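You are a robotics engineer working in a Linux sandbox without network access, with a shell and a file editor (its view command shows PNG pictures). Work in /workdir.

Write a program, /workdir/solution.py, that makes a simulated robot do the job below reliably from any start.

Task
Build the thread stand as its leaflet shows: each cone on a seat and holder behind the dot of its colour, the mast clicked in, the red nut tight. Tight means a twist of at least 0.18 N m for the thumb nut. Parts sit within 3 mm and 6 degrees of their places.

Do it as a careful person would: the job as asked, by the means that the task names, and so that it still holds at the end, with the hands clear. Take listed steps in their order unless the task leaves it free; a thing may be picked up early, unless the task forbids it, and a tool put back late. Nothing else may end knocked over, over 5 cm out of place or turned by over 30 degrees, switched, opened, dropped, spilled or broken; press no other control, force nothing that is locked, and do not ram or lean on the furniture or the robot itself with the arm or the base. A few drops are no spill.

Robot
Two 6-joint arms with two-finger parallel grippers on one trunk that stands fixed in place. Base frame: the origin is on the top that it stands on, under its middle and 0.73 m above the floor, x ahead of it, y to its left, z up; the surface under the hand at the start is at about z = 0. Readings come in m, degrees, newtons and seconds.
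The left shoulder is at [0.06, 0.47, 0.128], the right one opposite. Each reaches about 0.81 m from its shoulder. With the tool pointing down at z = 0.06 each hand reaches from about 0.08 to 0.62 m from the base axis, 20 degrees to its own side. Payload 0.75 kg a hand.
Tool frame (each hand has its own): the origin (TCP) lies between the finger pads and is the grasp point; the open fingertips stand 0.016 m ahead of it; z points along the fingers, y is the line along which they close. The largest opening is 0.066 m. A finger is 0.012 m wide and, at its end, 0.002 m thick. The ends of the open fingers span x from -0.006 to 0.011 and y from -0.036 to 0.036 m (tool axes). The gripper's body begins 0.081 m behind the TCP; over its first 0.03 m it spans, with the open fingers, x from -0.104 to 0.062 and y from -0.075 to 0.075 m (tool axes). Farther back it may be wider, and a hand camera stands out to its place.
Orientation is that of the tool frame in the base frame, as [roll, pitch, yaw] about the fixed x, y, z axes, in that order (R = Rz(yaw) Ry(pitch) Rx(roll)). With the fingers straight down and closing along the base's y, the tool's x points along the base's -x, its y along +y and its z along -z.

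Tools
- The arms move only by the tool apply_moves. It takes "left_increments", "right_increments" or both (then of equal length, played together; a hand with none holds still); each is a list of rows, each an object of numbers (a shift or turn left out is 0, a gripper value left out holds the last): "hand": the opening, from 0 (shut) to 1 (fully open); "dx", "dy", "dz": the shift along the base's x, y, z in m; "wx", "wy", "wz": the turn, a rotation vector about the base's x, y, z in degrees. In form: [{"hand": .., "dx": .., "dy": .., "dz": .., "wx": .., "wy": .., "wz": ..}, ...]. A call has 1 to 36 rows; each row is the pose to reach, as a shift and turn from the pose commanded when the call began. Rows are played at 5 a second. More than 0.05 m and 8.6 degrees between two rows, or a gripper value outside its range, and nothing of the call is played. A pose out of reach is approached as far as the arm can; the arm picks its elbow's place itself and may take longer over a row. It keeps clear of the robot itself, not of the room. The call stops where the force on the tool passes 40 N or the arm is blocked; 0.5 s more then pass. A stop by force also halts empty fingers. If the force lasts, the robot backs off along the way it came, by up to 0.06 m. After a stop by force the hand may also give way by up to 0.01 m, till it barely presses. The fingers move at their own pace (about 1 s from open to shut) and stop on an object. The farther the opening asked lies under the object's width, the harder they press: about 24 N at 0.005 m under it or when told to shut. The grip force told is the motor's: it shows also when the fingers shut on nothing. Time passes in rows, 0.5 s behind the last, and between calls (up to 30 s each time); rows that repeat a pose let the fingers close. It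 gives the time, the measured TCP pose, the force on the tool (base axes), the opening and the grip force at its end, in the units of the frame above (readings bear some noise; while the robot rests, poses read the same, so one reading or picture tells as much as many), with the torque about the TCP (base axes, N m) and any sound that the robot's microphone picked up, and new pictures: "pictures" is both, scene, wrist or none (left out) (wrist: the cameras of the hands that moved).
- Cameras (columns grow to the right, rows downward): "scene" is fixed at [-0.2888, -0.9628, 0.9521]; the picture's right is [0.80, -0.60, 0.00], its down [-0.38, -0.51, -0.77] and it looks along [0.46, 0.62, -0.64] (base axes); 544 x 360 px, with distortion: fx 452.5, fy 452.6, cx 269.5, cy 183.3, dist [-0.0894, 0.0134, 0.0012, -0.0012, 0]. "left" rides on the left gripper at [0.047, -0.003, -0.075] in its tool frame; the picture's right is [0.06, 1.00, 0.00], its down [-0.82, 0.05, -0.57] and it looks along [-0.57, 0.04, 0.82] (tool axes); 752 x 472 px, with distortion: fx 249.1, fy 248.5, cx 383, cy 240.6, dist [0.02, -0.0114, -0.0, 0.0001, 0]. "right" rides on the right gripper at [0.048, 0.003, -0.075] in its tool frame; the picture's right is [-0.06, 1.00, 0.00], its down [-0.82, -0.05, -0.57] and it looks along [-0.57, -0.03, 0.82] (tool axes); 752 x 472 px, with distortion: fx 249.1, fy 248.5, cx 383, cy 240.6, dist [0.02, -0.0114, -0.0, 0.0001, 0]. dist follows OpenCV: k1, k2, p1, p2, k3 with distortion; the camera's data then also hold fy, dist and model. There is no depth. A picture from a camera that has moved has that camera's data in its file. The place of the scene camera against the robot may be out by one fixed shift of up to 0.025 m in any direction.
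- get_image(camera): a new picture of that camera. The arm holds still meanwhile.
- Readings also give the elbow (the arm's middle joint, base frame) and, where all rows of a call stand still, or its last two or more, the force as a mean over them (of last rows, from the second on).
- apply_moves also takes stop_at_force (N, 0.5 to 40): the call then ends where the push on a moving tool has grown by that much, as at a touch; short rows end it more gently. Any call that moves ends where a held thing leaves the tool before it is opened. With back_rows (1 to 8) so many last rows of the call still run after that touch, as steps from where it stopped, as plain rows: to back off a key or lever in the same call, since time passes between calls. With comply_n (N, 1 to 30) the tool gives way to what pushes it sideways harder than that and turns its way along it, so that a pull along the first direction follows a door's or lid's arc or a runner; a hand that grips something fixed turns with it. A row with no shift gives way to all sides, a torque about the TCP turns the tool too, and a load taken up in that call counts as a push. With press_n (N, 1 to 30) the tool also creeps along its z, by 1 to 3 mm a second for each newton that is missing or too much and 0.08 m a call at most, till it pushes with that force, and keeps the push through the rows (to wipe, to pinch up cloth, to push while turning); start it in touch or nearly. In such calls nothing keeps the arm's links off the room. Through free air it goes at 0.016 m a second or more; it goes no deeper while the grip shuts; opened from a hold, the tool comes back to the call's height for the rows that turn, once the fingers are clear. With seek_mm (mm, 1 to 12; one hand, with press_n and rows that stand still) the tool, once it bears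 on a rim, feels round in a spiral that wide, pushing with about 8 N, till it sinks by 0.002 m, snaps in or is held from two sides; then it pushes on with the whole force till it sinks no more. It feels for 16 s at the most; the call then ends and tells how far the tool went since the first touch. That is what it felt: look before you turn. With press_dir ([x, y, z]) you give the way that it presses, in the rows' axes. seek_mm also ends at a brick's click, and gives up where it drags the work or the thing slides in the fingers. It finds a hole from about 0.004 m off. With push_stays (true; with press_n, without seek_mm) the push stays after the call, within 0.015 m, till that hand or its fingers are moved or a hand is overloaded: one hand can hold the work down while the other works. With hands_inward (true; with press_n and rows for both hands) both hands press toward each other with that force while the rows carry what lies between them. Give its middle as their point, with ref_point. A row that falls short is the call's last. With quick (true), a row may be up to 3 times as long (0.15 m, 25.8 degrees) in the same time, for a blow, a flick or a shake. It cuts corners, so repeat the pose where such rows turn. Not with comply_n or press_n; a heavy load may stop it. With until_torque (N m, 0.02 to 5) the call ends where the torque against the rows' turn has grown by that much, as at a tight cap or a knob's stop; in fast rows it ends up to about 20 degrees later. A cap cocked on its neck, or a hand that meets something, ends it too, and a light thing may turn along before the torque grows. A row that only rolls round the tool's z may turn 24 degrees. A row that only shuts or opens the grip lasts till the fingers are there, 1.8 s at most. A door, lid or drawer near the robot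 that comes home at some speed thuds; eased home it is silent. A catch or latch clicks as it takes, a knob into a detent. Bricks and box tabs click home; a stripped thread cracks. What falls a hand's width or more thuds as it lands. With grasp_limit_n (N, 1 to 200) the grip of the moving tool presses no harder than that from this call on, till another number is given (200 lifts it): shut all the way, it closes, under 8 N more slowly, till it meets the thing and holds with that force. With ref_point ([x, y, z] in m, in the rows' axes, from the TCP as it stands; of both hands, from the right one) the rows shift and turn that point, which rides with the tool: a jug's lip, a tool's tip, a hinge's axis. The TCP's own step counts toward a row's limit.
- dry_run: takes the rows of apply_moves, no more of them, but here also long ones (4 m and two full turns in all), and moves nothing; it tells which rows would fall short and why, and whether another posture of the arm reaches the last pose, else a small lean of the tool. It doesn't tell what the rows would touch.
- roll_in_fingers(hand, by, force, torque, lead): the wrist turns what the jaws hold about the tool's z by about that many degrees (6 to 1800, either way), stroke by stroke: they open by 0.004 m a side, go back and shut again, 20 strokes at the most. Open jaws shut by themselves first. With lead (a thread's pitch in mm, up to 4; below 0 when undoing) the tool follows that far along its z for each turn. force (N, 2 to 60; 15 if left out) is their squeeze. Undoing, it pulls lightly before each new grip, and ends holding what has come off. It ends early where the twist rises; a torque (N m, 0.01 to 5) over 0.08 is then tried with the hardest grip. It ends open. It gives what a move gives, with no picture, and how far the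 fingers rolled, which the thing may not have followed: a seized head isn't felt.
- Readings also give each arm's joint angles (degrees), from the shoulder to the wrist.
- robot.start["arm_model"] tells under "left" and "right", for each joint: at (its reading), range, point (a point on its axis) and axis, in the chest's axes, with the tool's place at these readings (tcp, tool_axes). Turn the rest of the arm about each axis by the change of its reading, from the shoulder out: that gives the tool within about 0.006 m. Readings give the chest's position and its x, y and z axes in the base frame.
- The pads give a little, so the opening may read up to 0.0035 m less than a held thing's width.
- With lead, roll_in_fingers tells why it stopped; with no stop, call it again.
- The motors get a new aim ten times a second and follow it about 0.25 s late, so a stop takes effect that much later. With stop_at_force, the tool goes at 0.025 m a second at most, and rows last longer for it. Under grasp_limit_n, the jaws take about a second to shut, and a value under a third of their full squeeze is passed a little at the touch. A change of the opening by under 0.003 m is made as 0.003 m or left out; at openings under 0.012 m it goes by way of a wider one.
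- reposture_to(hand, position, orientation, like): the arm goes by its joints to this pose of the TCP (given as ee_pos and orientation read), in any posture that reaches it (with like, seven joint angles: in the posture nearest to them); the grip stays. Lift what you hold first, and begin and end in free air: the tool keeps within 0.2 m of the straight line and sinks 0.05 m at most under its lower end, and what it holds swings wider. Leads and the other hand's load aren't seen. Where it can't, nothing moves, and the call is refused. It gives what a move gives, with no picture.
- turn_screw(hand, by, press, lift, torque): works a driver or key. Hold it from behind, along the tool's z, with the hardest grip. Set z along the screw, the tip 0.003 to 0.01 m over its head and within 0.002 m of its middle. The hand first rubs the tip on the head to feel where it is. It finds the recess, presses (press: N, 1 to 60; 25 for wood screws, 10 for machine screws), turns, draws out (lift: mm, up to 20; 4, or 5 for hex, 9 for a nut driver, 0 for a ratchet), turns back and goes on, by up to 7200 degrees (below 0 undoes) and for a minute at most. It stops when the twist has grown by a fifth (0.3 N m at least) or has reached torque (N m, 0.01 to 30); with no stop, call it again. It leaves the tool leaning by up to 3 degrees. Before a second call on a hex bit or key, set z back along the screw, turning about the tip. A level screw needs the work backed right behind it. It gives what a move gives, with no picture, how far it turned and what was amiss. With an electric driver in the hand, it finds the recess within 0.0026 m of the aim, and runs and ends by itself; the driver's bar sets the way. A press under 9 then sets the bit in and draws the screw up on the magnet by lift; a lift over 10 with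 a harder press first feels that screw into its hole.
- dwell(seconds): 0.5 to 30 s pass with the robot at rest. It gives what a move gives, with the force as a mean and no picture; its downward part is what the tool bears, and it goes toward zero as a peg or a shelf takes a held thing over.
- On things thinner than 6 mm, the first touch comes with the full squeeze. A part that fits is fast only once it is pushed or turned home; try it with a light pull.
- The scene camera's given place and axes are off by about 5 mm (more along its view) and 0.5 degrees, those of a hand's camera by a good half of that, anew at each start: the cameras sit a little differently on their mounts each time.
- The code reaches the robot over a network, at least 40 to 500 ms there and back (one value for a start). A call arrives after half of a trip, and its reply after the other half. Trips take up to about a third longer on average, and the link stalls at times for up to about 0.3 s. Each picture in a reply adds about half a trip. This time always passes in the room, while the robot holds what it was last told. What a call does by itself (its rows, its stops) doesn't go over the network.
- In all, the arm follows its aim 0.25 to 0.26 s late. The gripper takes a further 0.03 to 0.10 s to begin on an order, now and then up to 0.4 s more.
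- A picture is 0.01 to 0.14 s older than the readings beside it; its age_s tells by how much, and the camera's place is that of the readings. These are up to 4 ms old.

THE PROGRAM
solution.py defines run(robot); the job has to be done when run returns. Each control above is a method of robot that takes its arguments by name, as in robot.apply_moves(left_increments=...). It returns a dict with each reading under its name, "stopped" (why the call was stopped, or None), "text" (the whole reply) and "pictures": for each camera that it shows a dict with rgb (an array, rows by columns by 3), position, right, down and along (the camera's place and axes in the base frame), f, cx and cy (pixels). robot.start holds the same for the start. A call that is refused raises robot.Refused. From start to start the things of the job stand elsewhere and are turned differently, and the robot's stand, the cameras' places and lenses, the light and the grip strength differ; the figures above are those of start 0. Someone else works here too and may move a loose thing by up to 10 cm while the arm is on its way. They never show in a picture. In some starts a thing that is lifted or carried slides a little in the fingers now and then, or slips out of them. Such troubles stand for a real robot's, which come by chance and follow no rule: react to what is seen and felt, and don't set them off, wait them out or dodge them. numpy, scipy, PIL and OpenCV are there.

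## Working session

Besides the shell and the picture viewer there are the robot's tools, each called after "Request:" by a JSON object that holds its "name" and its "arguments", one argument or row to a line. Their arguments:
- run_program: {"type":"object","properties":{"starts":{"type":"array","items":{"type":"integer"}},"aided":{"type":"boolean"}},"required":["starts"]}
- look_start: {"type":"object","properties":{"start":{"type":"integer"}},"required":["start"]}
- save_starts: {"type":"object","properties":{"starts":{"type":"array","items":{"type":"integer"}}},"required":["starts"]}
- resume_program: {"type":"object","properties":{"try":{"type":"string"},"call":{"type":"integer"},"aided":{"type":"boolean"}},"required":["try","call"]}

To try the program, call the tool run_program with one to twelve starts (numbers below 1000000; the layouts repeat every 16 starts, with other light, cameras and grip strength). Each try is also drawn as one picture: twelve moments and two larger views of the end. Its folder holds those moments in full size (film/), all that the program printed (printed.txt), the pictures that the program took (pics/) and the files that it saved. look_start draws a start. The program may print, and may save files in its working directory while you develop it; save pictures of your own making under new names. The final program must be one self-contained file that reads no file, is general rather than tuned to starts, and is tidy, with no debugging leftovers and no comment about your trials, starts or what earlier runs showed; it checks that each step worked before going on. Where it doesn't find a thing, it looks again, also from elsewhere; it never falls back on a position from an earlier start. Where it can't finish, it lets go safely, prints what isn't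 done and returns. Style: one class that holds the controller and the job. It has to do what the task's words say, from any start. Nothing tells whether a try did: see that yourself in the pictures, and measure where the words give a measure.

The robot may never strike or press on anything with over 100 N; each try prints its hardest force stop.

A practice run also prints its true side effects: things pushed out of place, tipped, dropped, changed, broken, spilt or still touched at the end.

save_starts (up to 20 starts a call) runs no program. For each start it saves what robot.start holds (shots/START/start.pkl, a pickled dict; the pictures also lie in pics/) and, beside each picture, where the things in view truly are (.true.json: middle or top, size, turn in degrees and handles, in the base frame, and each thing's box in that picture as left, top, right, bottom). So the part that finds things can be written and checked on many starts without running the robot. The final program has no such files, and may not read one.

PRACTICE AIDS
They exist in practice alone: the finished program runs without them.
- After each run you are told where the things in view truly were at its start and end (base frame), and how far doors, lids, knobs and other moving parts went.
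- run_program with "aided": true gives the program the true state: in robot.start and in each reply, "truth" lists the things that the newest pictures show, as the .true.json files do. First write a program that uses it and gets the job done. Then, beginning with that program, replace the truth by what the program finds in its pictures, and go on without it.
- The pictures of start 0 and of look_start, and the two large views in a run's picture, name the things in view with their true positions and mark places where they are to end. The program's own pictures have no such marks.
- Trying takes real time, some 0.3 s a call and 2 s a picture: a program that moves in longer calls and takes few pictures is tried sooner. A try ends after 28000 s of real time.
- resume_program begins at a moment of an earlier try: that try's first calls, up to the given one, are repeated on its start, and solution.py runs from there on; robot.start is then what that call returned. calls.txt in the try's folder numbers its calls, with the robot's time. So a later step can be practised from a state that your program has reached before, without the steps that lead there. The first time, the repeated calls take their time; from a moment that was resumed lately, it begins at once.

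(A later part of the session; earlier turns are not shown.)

```bash
cd /workdir && python3 dev/summ.py 053; grep -h "tight " runs/053_start*/dbg.txt | awk '{printf "%s ", $4} END {print ""}'
```

```text
053_start240 seL10 seL20 se30 se10 hoL10 ho-12 ho ho ba>t nr nr nr co10 co co co ma ba co10 nu <383 the torque grew by the amount asked; the c> <396 the torque grew by the amount asked; the c> TIGHT True 

053_start241 seL seL20 seL10>t se seL10>t se hoL10 ho10 ho10 <201 placed 0.78 [0 0 3 0 0 0]> ho ba-12>t co30 np np np co10 co co ma10 <press 4.3> <334 placed 0.54 [ 0  0  1  0  0 -2]> ba20 co20 nu20 <453 the torque grew by the amount asked; the c> TIGHT True 

053_start242 seL10 seL30 se30 se30 nr nr nr <104 blocked 63> <107 hand 0.82 [-2  0  0  0  9  0]> hoL10 ho ho ho co-12>t nr nr <216 placed 0.79 [-1  1 -6  0  0  0]> <218 placed 0.9 [-2  1 -5  0  0  0]> co20 np co10 co co ma ba10 co10 nu <415 the torque grew by the amount asked; the c> TIGHT True 

053_start243 se <32 hand 0.94 [0 0 3 0 1 0]> se10 se <63 again 1.0 [ 8.67 94.44 0.03]> <63 SB the seat is not where it was> se se ho ho ho <151 placed 0.78 [0 0 3 0 0 0]> ho co co co-12 co ma ba co10 nu <361 the torque grew by the amount asked; the c> TIGHT True 

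053_start244 seL seL20 seL>t <79 the held thing left the tool; the commande> <79 SB the seat slipped out of the fingers> <81 again 0.79 [-11.3 6.47 -65.58]> se20 se30 nr nr nr nr hoL10 hoL20 ho ho co30 np np np np co10 co co ma10 <press 4.3> <288 placed 0.64 [0 0 5 0 0 0]> ba10 co20 nu10 <399 the torque grew by the amount asked; the c> TIGHT True 

053_start245 seL20 seL10>t se10 se30 se20 ho10 ho ho ho co10 co co co ma ba20 co10 nu <383 the torque grew by the amount asked; the c> TIGHT True 

053_start246 seL seL20 seL10>t se nr nr seL10>t se hoL ho10 ho10 <193 placed 0.67 [0 0 3 0 0 0]> ho co30 np np co10 co co ma10 <press 4.3> ba10 co10 nu10 <413 the torque grew by the amount asked; the c> TIGHT True 

053_start247 seL20 seL20>t se10 nr nr nr nr se10 se20 nr nr nr nr ho10 ho ho ho co10 co co-12 co ma ba10 co20 nu <417 the torque grew by the amount asked; the c> TIGHT True 

0.13 0.22 0.24 0.22 0.27 0.28 0.32 0.35 0.11 0.15 0.19 0.31 0.32 0.36 0.41 0.24 0.36 0.33 0.32 0.35 0.21 0.34 0.39 0.28 0.28 0.41 0.35 0.2 0.23 0.24 0.33 0.37 0.23 0.15 0.17 0.14 0.29 0.32 0.36 0.44 0.17 0.21 0.26 0.28 0.34 0.41 
```

View /workdir/runs/053_start244/film.png

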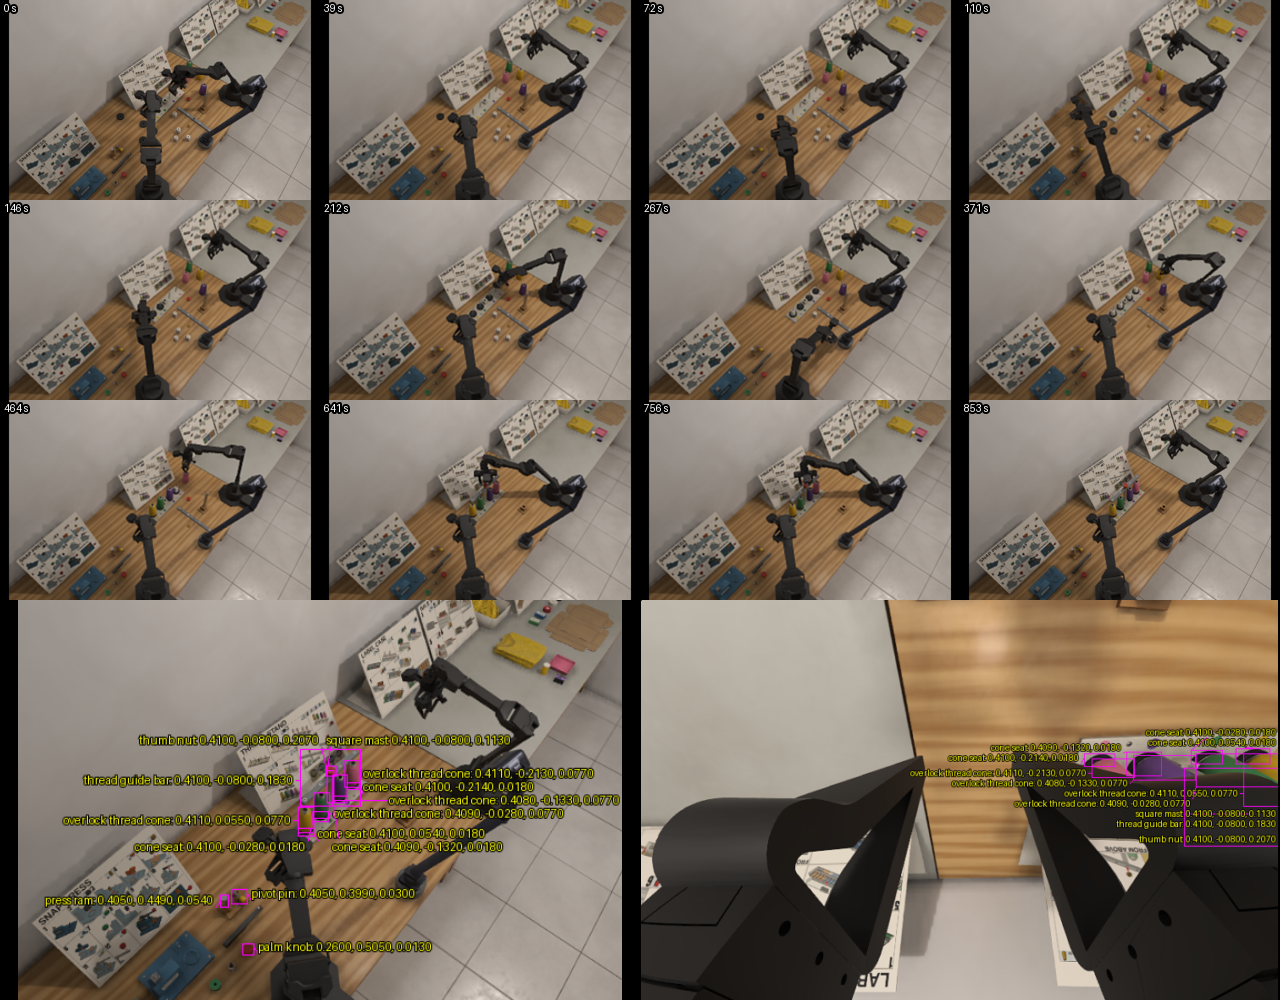

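```bash
cd /workdir && ls runs/053_start244/pics | tail -3; python3 - <<'EOF'
import cv2,glob,numpy as np
ims=[]
for d in sorted(glob.glob('/workdir/runs/053_start*')):
    f=sorted(glob.glob(d+'/pics/*.png'))[-1]; im=cv2.imread(f); ims.append(cv2.resize(im[60:400,170:600],None,fx=0.9,fy=0.9))
cv2.imwrite('/tmp/last.png',np.vstack([np.hstack(ims[:4]),np.hstack(ims[4:])]))
EOF
```

```text
383_right.png
457_right.json
457_right.png
```

View /tmp/last.png

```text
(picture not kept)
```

```bash
cd /workdir && cat src/20_shapes.py src/50_see.py | grep -v 'dbg('
```

```text
# ---------------------------------------------------------------- shapes (given in mm)

SAMPLE_UNITS = np.array([MM, MM, MM, 1, 1, 1])


def circle(radius, z, x=0.0, y=0.0):
    """Samples of a level circle, each a point and its tangent."""
    count = int(np.clip(1.5 * radius, 10, 36))
    a = (np.arange(count) + 0.5) * 2 * np.pi / count
    return np.c_[x + radius * np.cos(a), y + radius * np.sin(a), z + 0 * a, -np.sin(a), np.cos(a), 0 * a]


def polyline(corners, spacing=5.0):
    samples = []
    for a, b in zip(np.array(corners[:-1], float), np.array(corners[1:], float)):
        length = np.linalg.norm(b - a)
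        t = np.linspace(0, 1, int(np.clip(length / spacing, 3, 24)) + 2)[1:-1, None]
        samples.append(np.c_[a + t * (b - a), 0 * t + (b - a) / length])
    return np.vstack(samples)


def rectangle(half_x, half_y, z, x=0.0, y=0.0):
    return [(x + a * half_x, y + b * half_y, z) for a, b in ((1, 1), (-1, 1), (-1, -1), (1, -1), (1, 1))]


def lathe(r0, z0, r1, z1, x=0.0, y=0.0, rounded=False):
    """A truncated cone about an upright axis; rounded rims show only against the background."""
    a = np.arange(16) * np.pi / 8
    corners = np.vstack([np.c_[x + r * np.cos(a), y + r * np.sin(a), z + 0 * a] for r, z in ((r0, z0), (r1, z1))])
    rims = [circle(r0, z0, x, y), circle(r1, z1, x, y)]
    return Record(corners=corners, flanks=[(r0, z0, r1, z1, x, y)], edges=[] if rounded else rims,
                  brows=rims if rounded else [])


def cuboid(half_x, half_y, z0, z1, x=0.0, y=0.0):
    low, high = rectangle(half_x, half_y, z0, x, y), rectangle(half_x, half_y, z1, x, y)
    posts = [polyline(pair) for pair in zip(low[1:], high[1:])]
    return Record(corners=np.array(low[1:] + high[1:], float), flanks=[], brows=[],
                  edges=[polyline(low), polyline(high)] + posts)


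def surface_points(corners, spacing):
    """Points spread over the convex hull of the corners."""
    corners = np.array(corners, float)
    weights = np.array([(a, b, 24 - a - b) for a in range(25) for b in range(25 - a)]) / 24
    points = np.vstack([corners] + [weights @ corners[face] for face in ConvexHull(corners).simplices])
    return points[np.unique(np.round(points / spacing), axis=0, return_index=True)[1]]


def make_shape(solids, marks=(), **facts):
    """A union of convex solids with marks on it; the first solid bears the thing's colour."""
    corners = [s.corners * MM for s in solids]
    middle = corners[0].mean(0)
    levels = np.linspace(-0.8, 0.8, 5)[:, None, None]
    along = np.eye(3)[np.ptp(corners[0], axis=0).argmax()]
    spokes = (corners[0] - middle)[::max(1, len(corners[0]) // 8)]
    probes = middle + 0.6 * spokes * (1 - along) + levels * along * np.abs(spokes @ along)[:, None]
    if solids[0].flanks and along[2] == 0:
        probes = middle + 0.7 * (corners[0] - middle)[16:]
    return Record(
        corners=corners, middle=middle, probes=probes.reshape(-1, 3),
        reach=max(np.linalg.norm(c - middle, axis=1).max() for c in corners),
        height=max(c[:, 2].max() for c in corners),
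        planes=[np.unique(ConvexHull(c).equations.round(7), axis=0) for c in corners],
        edges=np.vstack([e for s in solids for e in s.edges] + list(marks)) * SAMPLE_UNITS,
        brows=np.vstack([np.zeros((0, 6))] + [e for s in solids for e in s.brows]) * SAMPLE_UNITS,
        flanks=[f for s in solids for f in s.flanks],
        skin=np.vstack([surface_points(s.corners, 9) for s in solids]) * MM, **facts)


def bore(radius, *heights):
    return [circle(radius, z) for z in heights]


def leaflet_solid():
    face = [(0, 212, 0), (0, -212, 0), (140, -212, 264), (140, 212, 264)]
    return Record(corners=np.array(face + [(195, 212, 0), (195, -212, 0)], float),
                  edges=[polyline(face + face[:1])], flanks=[], brows=[])


def mast_solids(z):
    return [cuboid(8, 8, z, z + 164.5), cuboid(5.35, 5.35, z + 164.5, z + 175.5), lathe(4, z + 175.5, 4, z + 199),
            lathe(4, z + 199, 3.1, z + 201)]


# turns: the shape's symmetry (0: round); grip: the height at which it is taken; falls and askew: the
# tilts in degrees at which it may lie after a fall, flat or propped on something.
BLOCK_SOLIDS = [cuboid(28.2, 28.2, 0, 9), cuboid(18, 18, 9, 39.4)]
SHAPES = {
    "plate": make_shape(
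        [cuboid(47.55, 174.3, 0, 11.8, -8.75), cuboid(15, 15, 11.8, 41)]
        + [lathe(3.9, 11.8, 3.9, 74, 0, y) for y in PIN_Y / MM] + [lathe(3.9, 74, 2, 80, 0, y) for y in PIN_Y / MM],
        [circle(9.5, 11.8, -42.5, y) for y in PIN_Y / MM] + [polyline(rectangle(8.2, 8.2, 41))]
        + [circle(4.5, 11.8, x, y) for x in (-44, 30) for y in (-93, 93)]),
    "leaflet": make_shape([leaflet_solid()]),
    "block": make_shape(BLOCK_SOLIDS, [polyline(rectangle(10, 10, 39.4))], turns=4),
    "mast in block": make_shape(BLOCK_SOLIDS + mast_solids(MAST_FOOT / MM), turns=4),
    "seat": make_shape([lathe(27.6, 0.8, 27.7, 11, rounded=True)], bore(4.3, 0, 11),
                       turns=0, grip=10.5 * MM, width=55.4 * MM, falls=(0,), askew=(12, 25, 40, 60, 80)),
    "holder": make_shape([lathe(17.4, 0.8, 14.7, 34.4, rounded=True), lathe(14.7, 34.4, 11.3, 41, rounded=True)],
                         bore(4.3, 0, 41) + bore(11.3, 41),
                         turns=0, grip=27 * MM, width=30 * MM, falls=(0, 94.6, 180), askew=(20, 45, 70, 115)),
    "cone": make_shape([lathe(27.7, 9.6, 21.4, 94, rounded=True), lathe(11, 98, 11, 108),
                        lathe(24, 0, 27.7, 9.6, rounded=True)], bore(8.7, 108),
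                       turns=0, grip=76 * MM, width=46.5 * MM, falls=(0, 94.3), askew=(12, 25, 45, 65, 80, 108)),
    "mast": make_shape(mast_solids(0),
                       turns=4, grip=144 * MM, width=16 * MM, falls=(0, 90), askew=(7, 65, 80, 100, 115)),
    "bar": make_shape([cuboid(148, 11, 0, 12)],
                      [circle(r, z, x) for r in (2.7, 5) for z in (0, 12) for x in PIN_Y / MM]
                      + [polyline(rectangle(5.6, 5.6, z)) for z in (0, 12)],
                      turns=2, grip=10.5 * MM, width=22 * MM, falls=(0,), askew=(5, 13, 24)),
    "collar": make_shape([lathe(10.9, 0.6, 10.9, 9.4)], bore(4.35, 0.6, 9.4),
                         turns=0, grip=10 * MM, width=21.2 * MM, falls=(0, 90), askew=(30, 60)),
    "nut": make_shape([lathe(15.6, 3.6, 15.6, 16), lathe(8, 0, 8, 3.6)], bore(4.15, 0, 16),
                      turns=0, grip=12 * MM, width=31 * MM, falls=(0, 90), askew=(20, 40, 65)),
    "arm base": make_shape([lathe(105, 0, 100, 30), lathe(80, 30, 75, 85), lathe(60, 85, 60, 160)]),
    "other kits": make_shape([cuboid(220, 200, 0, 110, 80, 660), cuboid(110, 200, 0, 280, 200, 690),
                              cuboid(220, 200, 0, 110, 80, -690), cuboid(110, 200, 0, 280, 200, -720)]),
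    "camera pole": make_shape([lathe(55, 0, 55, 30), lathe(35, 30, 35, 700)]),
}
FINGER_POINTS = np.vstack([surface_points(hull, 8) for hull in FINGER_HULLS]) * MM

# Balls (link, centre, radius) that enclose the arm and the gripper's body.
BALLS = ([(1, (x, 0, 0.06 * x / 0.3 - 0.01), 0.042) for x in np.linspace(0.14, 0.3, 4)]
         + [(2, (x, 0, 0), 0.04) for x in np.linspace(0, 0.3, 7)]
         + [(6, (0, 0, z), 0.04) for z in (-0.17, -0.135)]
         + [(6, (x, y, -0.103), 0.023) for x in (-0.02, 0.015) for y in (-0.055, -0.02, 0.02, 0.055)]
         + [(6, (x, y, z), 0.024) for x, z in ((-0.052, -0.115), (-0.084, -0.106), (0.044, -0.098))
            for y in (-0.012, 0.012)])


def both_fingers(points, opening):
    """Points of one finger, placed on both in the tool's frame."""
    points = points + [0, opening / 2, 0]
    return np.vstack([points, points * [1, -1, 1]])


def finger_outline(opening):
    edges = polyline(FINGER_EDGE, 1.5) * SAMPLE_UNITS + [0, opening / 2, 0, 0, 0, 0]
    return Record(edges=np.vstack([edges, edges * [1, -1, 1, 1, -1, 1]]), brows=np.zeros((0, 6)), flanks=[], planes=[])


def outline(shape, eye):
    """The samples of a shape's edges and silhouette that the eye sees, all in the shape's frame."""
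    behind = shape.brows[:, :3] + 0.1 * (shape.brows[:, :3] - eye)
    samples = [shape.edges, shape.brows[~hidden(shape, eye, behind)]]
    for r0, z0, r1, z1, x, y in shape.flanks:
        dx, dy, dz = eye / MM - (x, y, z0)
        spread = np.arccos(np.clip((r0 + (r1 - r0) * dz / (z1 - z0)) / (np.hypot(dx, dy) + 1e-9), -1, 1))
        for a in np.arctan2(dy, dx) + np.array([spread, -spread]) if 0 < spread < np.pi else ():
            ends = [(x + r * np.cos(a), y + r * np.sin(a), z) for r, z in ((r0, z0), (r1, z1))]
            samples.append(polyline(ends, 4) * SAMPLE_UNITS)
    samples = np.vstack(samples)
    return samples[~hidden(shape, eye, samples[:, :3])]


def hidden(shape, eye, points):
    """Which points the shape hides from the eye; all in the shape's frame."""
    result = np.zeros(len(points), bool)
    for planes in shape.planes:
        room, rate = -planes[:, 3] - 0.2 * MM - planes[:, :3] @ eye, (points - eye) @ planes[:, :3].T
        t = room / np.where(rate == 0, 1e-12, rate)
        result |= np.where(rate < 0, t, 0).max(1) < np.where(rate >= 0, t, 1).min(1).clip(max=1)
    return result


def distance_to(shape, points):
    """A lower bound of the distance from points in its frame to the shape."""
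    return np.min([(points @ p[:, :3].T + p[:, 3]).max(-1) for p in shape.planes], axis=0)


def resting(shape, tilt, yaws=None, level=0.0):
    """The shape so tilted, at this level with its middle over the origin; turned by the yaws, else in
    steps that the search can bridge."""
    tilted = turn(1, tilt)
    corners = apply(tilted, np.vstack(shape.corners))
    x, y, _ = apply(tilted, shape.middle)
    if yaws is None:
        span = 2 * np.pi / (shape.turns if tilt == 0 and shape.turns else 1)
        radius = np.abs(corners[:, :2] - (x, y)).max() * (1 if shape.turns else np.sin(tilt))
        yaws = np.linspace(0, span, int(span * radius / (6 * MM)) + 1, endpoint=False)
    return list(turn(2, yaws) @ shift(-x, -y, level - corners[:, 2].min()) @ tilted)


def thing(kind, pose, colour=None):
    return Record(kind=kind, shape=SHAPES[kind], pose=pose, colour=colour, placed=False, lost=False, failures=[])


def middle_of(part):
    return apply(part.pose, part.shape.middle)


def squared(part):
    """The part's pose without the slight tilt or roll that a fit leaves and that it can't have at rest."""
    x, y, z = part.pose[2, :3]
    if z > np.cos(5 * DEG):
        return shift(*middle_of(part)) @ turn(2, yaw_of(part.pose)) @ shift(*-part.shape.middle)
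    return part.pose @ turn(2, np.arctan(y / x)) if abs(x) > 0.7 else part.pose


def spread_of(x, y, z, about_x, about_y, about_z):
    return np.array([x * MM, y * MM, z * MM, about_x * DEG, about_y * DEG, about_z * DEG])
    # ------------------------------------------------------------ seeing

    def look(self, arm):
        """A new picture of the arm's camera, straightened, with the fingers masked out."""
        reply = self.robot.apply_moves(**{arm.side + "_increments": [{"dz": 0.0}]}, pictures="wrist")
        self.take_readings(arm, reply)
        self.feel_grip(arm)
        rgb = reply["pictures"][arm.side]["rgb"].astype(np.float32)
        image = cv2.GaussianBlur(cv2.remap(rgb, arm.straighten, None, cv2.INTER_CUBIC,
                                           borderMode=cv2.BORDER_REPLICATE), (0, 0), 0.6).clip(0)
        view = Record(arm=arm, q=arm.q, opening=arm.opening, image=image, focal=arm.focal, centre=arm.centre,
                      colours=None, edges=None)
        if len(arm.finger_views) < 5 and not arm.held:
            self.measure_mount(view)
        view.clear = self.clear_pixels(arm, arm.opening)
        return self.place_view(view)

    def place_view(self, view):
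        view.tool = self.tool(view.arm, view.q)
        view.camera = view.tool @ view.arm.mount
        view.from_base = inverse(view.camera)
        return view

    @staticmethod
    def clear_pixels(arm, opening, fingers=True):
        rows, columns = arm.straighten.shape[:2]
        covered = ((arm.straighten < 1) | (arm.straighten > (columns - 2, rows - 2))).any(2).astype(np.uint8)
        covered[[0, -1]] = covered[:, [0, -1]] = 1
        lens = Record(from_base=inverse(arm.mount), focal=arm.focal, centre=arm.centre)
        for hull in FINGER_HULLS if fingers else ():
            for corners in np.split(both_fingers(np.array(hull) * MM, opening), 2):
                pixels = project(lens, corners)[0].clip(-9e3, 9e3).astype(np.int32)
                cv2.fillConvexPoly(covered, cv2.convexHull(pixels), 1)
        return cv2.dilate(covered, np.ones((7, 7), np.uint8)) == 0

    def measure_mount(self, view):
        """Finds how the camera truly sits on the hand from the fingers' edges in its picture."""
        arm = view.arm
        dusk = np.dstack([view.image.max(2).clip(55, 110)] * 3)
        lens = Record(camera=arm.told_mount, from_base=inverse(arm.told_mount), focal=arm.focal, centre=arm.centre,
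                      image=dusk, clear=self.clear_pixels(arm, 0, fingers=False))
        fingers = Record(shape=finger_outline(view.opening), pose=shift())
        fit = fit_outline([lens], [fingers], spread_of(3, 3, 3, 0.15, 0.15, 0.15), arm.told_mount, (),
                          (26, 14, 8, 4, 3, 2))
        if fit.support > 0.5:
            arm.finger_views.append(to_twist(inverse(fit.pose)))
            arm.mount = from_twist(np.median(arm.finger_views, 0)) @ arm.told_mount

    def stand(self):
        """The plate and what sits on it."""
        return [self.plate] + [part for part in self.parts if part.placed]

    def sight_plate(self, view, guess=None):
        """The plate's pose as this view shows it; good sightings are kept for the calibration."""
        stand = [t for t in self.stand() if t.kind in ("plate", "seat", "holder")]
        others = self.obstacles(*stand) + self.in_hand(view)
        if guess is not None:
            fit = fit_outline([view], [thing("plate", guess)], spread_of(15, 15, 15, 3, 3, 3), None, others,
                              (12, 9, 7, 5, 4, 3, 2, 2))
        else:
            fit = fit_outline([view], stand, spread_of(2, 2, 2, 0.4, 0.4, 0.4), view.tool, others, (5, 3, 2))
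        if fit.support < 0.45 or fit.count < 60:
            return None
        fitted = [Record(shape=t.shape, pose=fit.pose @ inverse(self.plate.pose) @ t.pose) for t in stand]
        exact = fit_outline([view], fitted, spread_of(3, 3, 3, 0.6, 0.6, 0.6), view.camera, others, (2,))
        doubt = (2 * inverse(exact.information + np.diag(spread_of(20, 20, 20, 4, 4, 4) ** -2))
                 + np.diag(spread_of(0.3, 0.3, 0.3, 0.07, 0.07, 0.07) ** 2))
        self.sightings.append(Record(arm=view.arm, q=view.q, plate=view.from_base @ exact.pose,
                                     weights=np.linalg.cholesky(inverse(doubt)).T))
        return fit.pose

    def calibrate(self):
        """Solves for the plate's place and each arm's errors, so that all sightings agree."""
        arms = list(self.arms.values())
        usual = np.r_[np.array([1, 1, 1, 2, 2, 3, 0.1, 0.1, 1]) * DEG, spread_of(0.5, 0.5, 0.5, 0.2, 0.2, 0.2)]
        groups = [(k, arm, [s for s in self.sightings if s.arm is arm]) for k, arm in enumerate(arms)]
        groups = [(k, arm, *(np.array([getattr(s, name) for s in seen]) for name in ("q", "plate", "weights")))
                  for k, arm, seen in groups if seen]

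        def misfit(x):
            plate, errors = shift(x[0], x[1]) @ turn(2, x[2]), x[3:].reshape(2, -1)
            terms = [(errors / usual).ravel()]
            for k, arm, q, seen, weights in groups:
                off = inverse(self.tool(arm, q, errors[k]) @ arm.mount) @ plate @ inverse(seen)
                twists = np.c_[off[:, :3, 3], Rotation.from_matrix(off[:, :3, :3]).as_rotvec()]
                terms.append((weights @ twists[..., None]).ravel())
            return np.concatenate(terms)

        old = self.plate.pose
        start = np.r_[old[:2, 3], np.arctan2(old[1, 0], old[0, 0]), arms[0].errors, arms[1].errors]
        x = least_squares(misfit, start, loss="soft_l1", f_scale=2, x_scale=0.01, max_nfev=12, ftol=1e-3).x
        arms[0].errors, arms[1].errors = x[3:].reshape(2, -1)
        change = shift(x[0], x[1]) @ turn(2, x[2]) @ inverse(old)
        for t in filter(None, [self.plate, self.block, self.leaflet, *self.parts]):
            t.pose = change @ t.pose

    @staticmethod
    def in_hand(view):
        held = view.arm.held
        return [Record(shape=held.part.shape, pose=view.tool @ held.pose)] if held else []

    def next_view(self, arm, points, worth, lowest=0.27):
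        """Goes to a pose, unlike the arm's earlier ones, that shows the most of the points; and looks."""
        x, y, z, swing, lean = self.random.uniform((0.08, -0.6, lowest, -110 * DEG, -15 * DEG),
                                                   (0.5, 0.6, 0.31, 110 * DEG, 35 * DEG), (1500, 5)).T
        shoulder = SHOULDER[arm.side]
        tools = shift(x, shoulder[1] + y, z) @ pointing(np.arctan2(y, x - shoulder[0]) + swing, lean)
        q = self.solve(arm, tools)
        ahead, aside = tools[:, :2, 3].T
        usable = np.isfinite(q[:, 0]) & (np.abs(aside) < 0.62) & ((aside < 0.3) | (ahead < 0.3))
        q, cameras = q[usable], tools[usable] @ arm.mount
        lens = Record(from_base=inverse(cameras), focal=arm.focal, centre=arm.centre)
        roomy = cv2.erode(self.clear_pixels(arm, FULL_OPENING).astype(np.uint8), np.ones((31, 31), np.uint8))
        rays = points - cameras[:, None, :3, 3]
        distance = np.linalg.norm(rays, axis=2)
        shown = lookup(roomy, project(lens, points)[0]) * (-rays[..., 2] / distance > 0.6)
        gains = (shown * worth * np.minimum(0.4 / distance, 1.4)).sum(1) / worth.sum()
        for earlier in arm.cameras:
            apart = np.linalg.norm((cameras - earlier)[:, :3] * [0.2, 0.2, 0.2, 1], axis=(1, 2))
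            gains *= 1 - 0.7 * np.exp(-(apart / 0.14) ** 2)
        for k in np.argsort(-gains * (1 - 0.08 * np.abs(q - arm.q).max(1)))[:40]:
            if (self.gaps(arm, q[k:k + 1], FULL_OPENING, self.obstacles()).min() > 0.012
                    and self.travel(arm, q[k], None if arm.held else FULL_OPENING, 0 if self.floor else 0.13)):
                arm.cameras = arm.cameras[-5:] + [cameras[k]]
                worth[shown[k] > 0] *= 0.15
                break
        return self.look(arm)

    def plate_points(self):
        return apply(self.plate.pose, np.array([(x, y, PLATE_TOP) for y in PIN_Y for x in (DOT_X, 0.02)]))

    def gauge_arm(self, arm, views):
        """Calibrates the arm from several views of the plate."""
        self.engage(arm)
        for _ in range(10):
            if sum(s.arm is arm for s in self.sightings) >= 5:
                return True
            views.append(self.next_view(arm, self.plate_points(), np.ones(8)))
            dots = find_dots(views[-1])
            if dots or sum(s.arm is arm for s in self.sightings) >= 2:
                if self.sight_plate(views[-1], dots[0] if dots else None) is not None:
                    self.calibrate()
        return self.gauged(arm)

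    def gauged(self, arm):
        return sum(s.arm is arm for s in self.sightings) >= 3
```

```bash
cd /workdir && cat src/30_vision.py | grep -v 'dbg('
```

```text
# ---------------------------------------------------------------- pictures

def project(view, points):
    """Pixels and depths of points in the base frame."""
    local = apply(view.from_base, points)
    depth = np.maximum(local[..., 2], 1e-3)
    return local[..., :2] / depth[..., None] * view.focal + view.centre, depth


def back_project(view, pixels, height):
    """Where the pixels' rays meet a level plane."""
    rays = np.c_[(pixels - view.centre) / view.focal, np.ones(len(pixels))] @ view.camera[:3, :3].T
    eye = view.camera[:3, 3]
    return eye + rays * ((height - eye[2]) / np.minimum(rays[:, 2:], -1e-3))


def lookup(image, pixels, *layer):
    """Values at the pixels; those outside the picture get the value of its rim."""
    rows, columns = image.shape[-2:]
    at = (pixels + 0.5).astype(int)
    return image[layer + (at[..., 1].clip(0, rows - 1), at[..., 0].clip(0, columns - 1))]


def wood_level(view):
    """The table's colour in this picture, or else as the camera last showed it."""
    pixels = view.image[view.clear][::7] + 1
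    r, g, b = pixels.T
    wood = (0.6 * r < g) & (g < 1.05 * r) & (0.45 * g < b) & (b < 0.76 * g) & (70 < r) & (r < OVEREXPOSED)
    if wood.sum() > 600:
        view.arm.wood = np.median(pixels[wood], 0)
    return view.arm.wood


def colour_mask(view, colour):
    """Which pixels have the colour; red that is overexposed counts as somewhat above green."""
    if view.colours is None:
        r, g, b = np.moveaxis((view.image + 1) * (WOOD / wood_level(view)).astype(np.float32), -1, 0)
        redness = np.log(r / g)
        tones = np.where(view.image[..., 0] > OVEREXPOSED, redness.clip(0.17), redness), np.log(b / g), g
        view.colours = np.zeros(g.shape, np.uint16)
        for bit, ranges in enumerate(COLOURS.values()):
            inside = [(low < tone) & (tone < high) for tone, (low, high) in zip(tones, ranges)]
            view.colours[np.all(inside, axis=0)] |= 1 << bit
    return (view.colours & 1 << list(COLOURS).index(colour)) > 0


def edge_layers(view):
    """For eight directions, how well (0 to 255) an edge that runs so shows near each pixel."""
    if view.edges is None:
        gx, gy = (cv2.Sobel(view.image, -1, *order, ksize=1, scale=0.5) for order in ((1, 0), (0, 1)))
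        xx, xy, yy = (gx * gx).sum(2), (gx * gy).sum(2), (gy * gy).sum(2)
        layers = []
        for a in np.arange(8) * np.pi / 8:
            across = xx * float(np.sin(a) ** 2) - xy * float(np.sin(2 * a)) + yy * float(np.cos(a) ** 2)
            layer = np.square(np.square(across / (xx + yy + 1e-3))) * across / (across + 40)
            layers.append(cv2.blur(cv2.dilate(layer, np.ones((3, 3), np.uint8)), (3, 3)))
        view.edges = (255 * np.array(layers)).round().astype(np.uint8)
    return view.edges


def gradients(view, pixels):
    """How each colour changes to the right and downward at a table of pixels."""
    at = (pixels + np.array([(1, 0), (0, 1), (-1, 0), (0, -1)])[:, None, None]).astype(np.float32)
    values = cv2.remap(view.image, np.vstack(at), None, cv2.INTER_CUBIC, borderMode=cv2.BORDER_REPLICATE)
    ahead, behind = values.reshape(2, 2, *pixels.shape[:2], 3)
    return (ahead - behind) / 2


def visible_outline(view, shape, pose, others):
    """Points of the outline that the view shows, their pixels and normals, and their share of the outline."""
    eye = view.camera[:3, 3]
    samples = outline(shape, apply(inverse(pose), eye))
    points = apply(pose, samples[:, :3])
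    pixels, depth = project(view, points)
    run = project(view, points + 1e-4 * samples[:, 3:] @ pose[:3, :3].T)[0] - pixels
    normals = np.c_[-run[:, 1], run[:, 0]] / (np.linalg.norm(run, axis=1, keepdims=True) + 1e-12)
    seen = lookup(view.clear, pixels) & (depth > 0.02)
    for other in others:
        if not seen.any():
            break
        into = inverse(other.pose)
        start, ends = apply(into, eye), apply(into, points[seen])
        rays, to_middle = ends - start, other.shape.middle - start
        t = (rays @ to_middle / (rays ** 2).sum(1)).clip(0, 1)
        if (np.linalg.norm(t[:, None] * rays - to_middle, axis=1) < other.shape.reach).any():
            seen[seen] = ~hidden(other.shape, start, ends)
    return points[seen], pixels[seen], normals[seen], seen.sum() / max(len(seen), 1)


def nearest_edges(view, pixels, normals, reach):
    """Offset along each normal to the likeliest edge, and that edge's strength."""
    steps = np.arange(-reach - 0.5, reach + 0.6, 0.5)
    gx, gy = gradients(view, pixels[:, None] + steps[:, None] * normals[:, None])
    nx, ny = normals[:, 0, None, None], normals[:, 1, None, None]
    across, along = np.linalg.norm(gx * nx + gy * ny, axis=2), np.linalg.norm(gy * nx - gx * ny, axis=2)
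    before, here, after = across[:, :-2], across[:, 1:-1], across[:, 2:]
    strength = np.where((here >= before) & (here > after), here - along[:, 1:-1], 0).clip(0)
    best = np.arange(len(pixels)), (strength * np.exp(-2 * (steps[1:-1] / reach) ** 2)).argmax(1)
    bend = np.minimum(before[best] - 2 * here[best] + after[best], -1e-6)
    return steps[1:-1][best[1]] + (0.25 * (before[best] - after[best]) / bend).clip(-0.5, 0.5), strength[best]


def edge_terms(view, body, others, frame, reach):
    """For each outline point in view: the offset to its edge, that edge's strength, the blur to allow,
    and how the offset changes with a twist of the body in the frame."""
    seen = [visible_outline(view, t.shape, t.pose, [o for o in [*body, *others] if o is not t]) for t in body]
    points, pixels, normals = (np.vstack([s[k] for s in seen]) for k in range(3))
    if not len(points):
        return np.zeros((0, 9)), 0.0
    blur = np.hypot(0.6, 0.2 * MM * view.focal[0] / project(view, points)[1])
    nudged = project(view, points + 1e-5 * frame[:3, :3].T[:, None])[0]
    pull = ((nudged - pixels) * normals).sum(-1).T / 1e-5
    return np.column_stack([*nearest_edges(view, pixels, normals, reach), blur, pull,
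                            np.cross(apply(inverse(frame), points), pull)]), seen[0][3]


def fit_outline(views, things, spread, frame=None, others=(), reaches=(6, 4, 3, 2)):
    """Moves the things, as one body, till their outlines lie on the pictures' edges.

    spread is how far they may be off: shifts and turns in the axes of the frame.
    The result's pose is that of the first thing.
    """
    frame = shift(*things[0].pose[:3, 3]) if frame is None else frame
    into, prior, twist = inverse(frame), np.diag(1 / np.square(spread)), np.zeros(6)
    fit = Record(pose=things[0].pose, support=0.0, shown=0.0, count=0, information=0 * prior)
    for reach in reaches:
        body = [Record(shape=t.shape, pose=frame @ from_twist(twist) @ into @ t.pose) for t in things]
        terms, shown = zip(*(edge_terms(view, body, others, frame, reach) for view in views))
        terms = np.vstack(terms)
        if len(terms) < 10:
            fit.support = 0.0
            return fit
        (offsets, strength, blur), rates, step = terms[:, :3].T, terms[:, 3:], np.zeros(6)
        for scale in reach * np.array([0.9, 0.6, 0.45, 0.4, 0.4]):
            weights = (strength / 15).clip(0, 1) / (1 + ((offsets - rates @ step) / scale) ** 2) ** 2 / blur ** 2
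            fit.information = rates.T * weights @ rates
            step = np.linalg.solve(fit.information + prior, rates.T @ (weights * offsets) - prior @ twist)
        twist += step
        fit.pose = frame @ from_twist(twist) @ into @ things[0].pose
        fit.count, fit.shown = len(terms), max(shown)
        fit.support = np.mean((np.abs(offsets - rates @ step) < 1.4 * blur) & (strength > 3))
    return fit


def colour_share(view, colour, points):
    """Along the last axis: the share of the points in clear view that have the colour, and the share in view."""
    pixels = project(view, points)[0]
    clear = lookup(view.clear, pixels)
    return (lookup(colour_mask(view, colour), pixels) & clear).sum(-1) / clear.sum(-1).clip(1), clear.mean(-1)


def edge_scores(view, places, samples):
    """How well the picture's edges match the outline samples, shifted to each of the places."""
    points = places[:, None] + samples[:, :3]
    pixels = project(view, points)[0]
    run = project(view, points + 1e-3 * samples[:, 3:])[0] - pixels
    layer = np.round(np.arctan2(run[..., 1], run[..., 0]) * 8 / np.pi).astype(int) % 8
    clear = lookup(view.clear, pixels)
    return (lookup(edge_layers(view), pixels, layer) * clear).sum(1) / 255 / (0.8 * clear.sum(1) + 0.2 * len(samples))


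def likely_poses(view, shape, colour, rests, within, most):
    """The best places for the shape in any of its resting poses, by colour and edges."""
    seeds = cv2.dilate(colour_mask(view, colour).astype(np.uint8), np.ones((5, 5), np.uint8)).astype(bool)
    stride = 2 if len(rests) < 4 else 3
    pixels = stride * np.argwhere((seeds & view.clear)[::stride, ::stride])[:, ::-1]
    found, places, eye = [], {}, view.camera[:3, 3]
    for rest in rests:
        height = round(apply(rest, shape.middle)[2], 4)
        if height not in places:
            points = back_project(view, pixels, height)
            places[height] = points[within(points) & (np.linalg.norm(points - eye, axis=1) < 0.62)] * [1, 1, 0]
        points, probes = places[height], apply(rest, shape.probes)
        for some, need in ((probes[[0, len(probes) // 2, -1]], 0.6), (probes[::3], 0.7)):
            share, seen = colour_share(view, colour, points[:, None] + some)
            points = points[(share >= need) & (seen > 0.3)]
        if len(points):
            samples = outline(shape, apply(inverse(rest), eye - np.median(points, 0)))
            samples = np.c_[apply(rest, samples[:, :3]), samples[:, 3:] @ rest[:3, :3].T]
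            for count, keep in ((12, 400), (70, 40)):
                scores = edge_scores(view, points, samples[np.linspace(0, len(samples) - 1, count).astype(int)])
                order = np.argsort(-scores)[:keep]
                points, scores = points[order], scores[order]
            found += [(score, point, rest) for score, point in zip(scores, points) if score > 0.25]
    poses, taken = [], np.zeros((0, 3))
    for _, point, rest in sorted(found, key=lambda f: -f[0])[:600]:
        near = np.linalg.norm(taken - point, axis=1) < 0.015
        repeated = any(close and earlier is rest for close, (_, earlier) in zip(near, poses))
        if len(poses) < most and near.sum() < max(2, most - 12) and not repeated:
            poses.append((point, rest))
            taken = np.vstack([taken, point])
    return [shift(*point) @ rest for point, rest in poses]


def round_spots(view, colour):
    """The middles of the spots of this colour that would have a dot's size on the plate."""
    mask, spots = (colour_mask(view, colour) & view.clear).astype(np.uint8), []
    for contour in cv2.findContours(mask, cv2.RETR_EXTERNAL, cv2.CHAIN_APPROX_NONE)[0]:
        if 14 < len(contour) < 300:
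            rim = back_project(view, contour[:, 0], PLATE_TOP)[:, :2]
            radii = np.linalg.norm(rim - rim.mean(0), axis=1) / DOT_RADIUS
            if 0.65 < radii.mean() < 1.25 and radii.std() < 0.2:
                spots.append(rim.mean(0))
    return spots


def find_dots(view):
    """The plate's pose as its dots give it, and their colours from left to right; or None.

    One of the four dots may be hidden or washed out.
    """
    spots, best, found = {colour: round_spots(view, colour) for colour in CONE_COLOURS}, 0, None
    for colours, unseen in itertools.product(itertools.permutations(CONE_COLOURS), (None, *CONE_COLOURS)):
        y = PIN_Y[[colour != unseen for colour in colours]]
        for places in map(np.array, itertools.product(*(spots[colour] for colour in colours if colour != unseen))):
            along, middle = np.polyfit(y, places, 1)
            score = len(y) - np.abs(places - middle - np.outer(y, along)).max() / 0.007
            if score > max(best, len(y) - 1) and abs(np.linalg.norm(along) - 1) < 0.12 and along[1] > 0.7:
                pose = shift(*middle) @ turn(2, np.arctan2(-along[0], along[1])) @ shift(-DOT_X)
                best, found = score, (pose, colours)
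    return found
```

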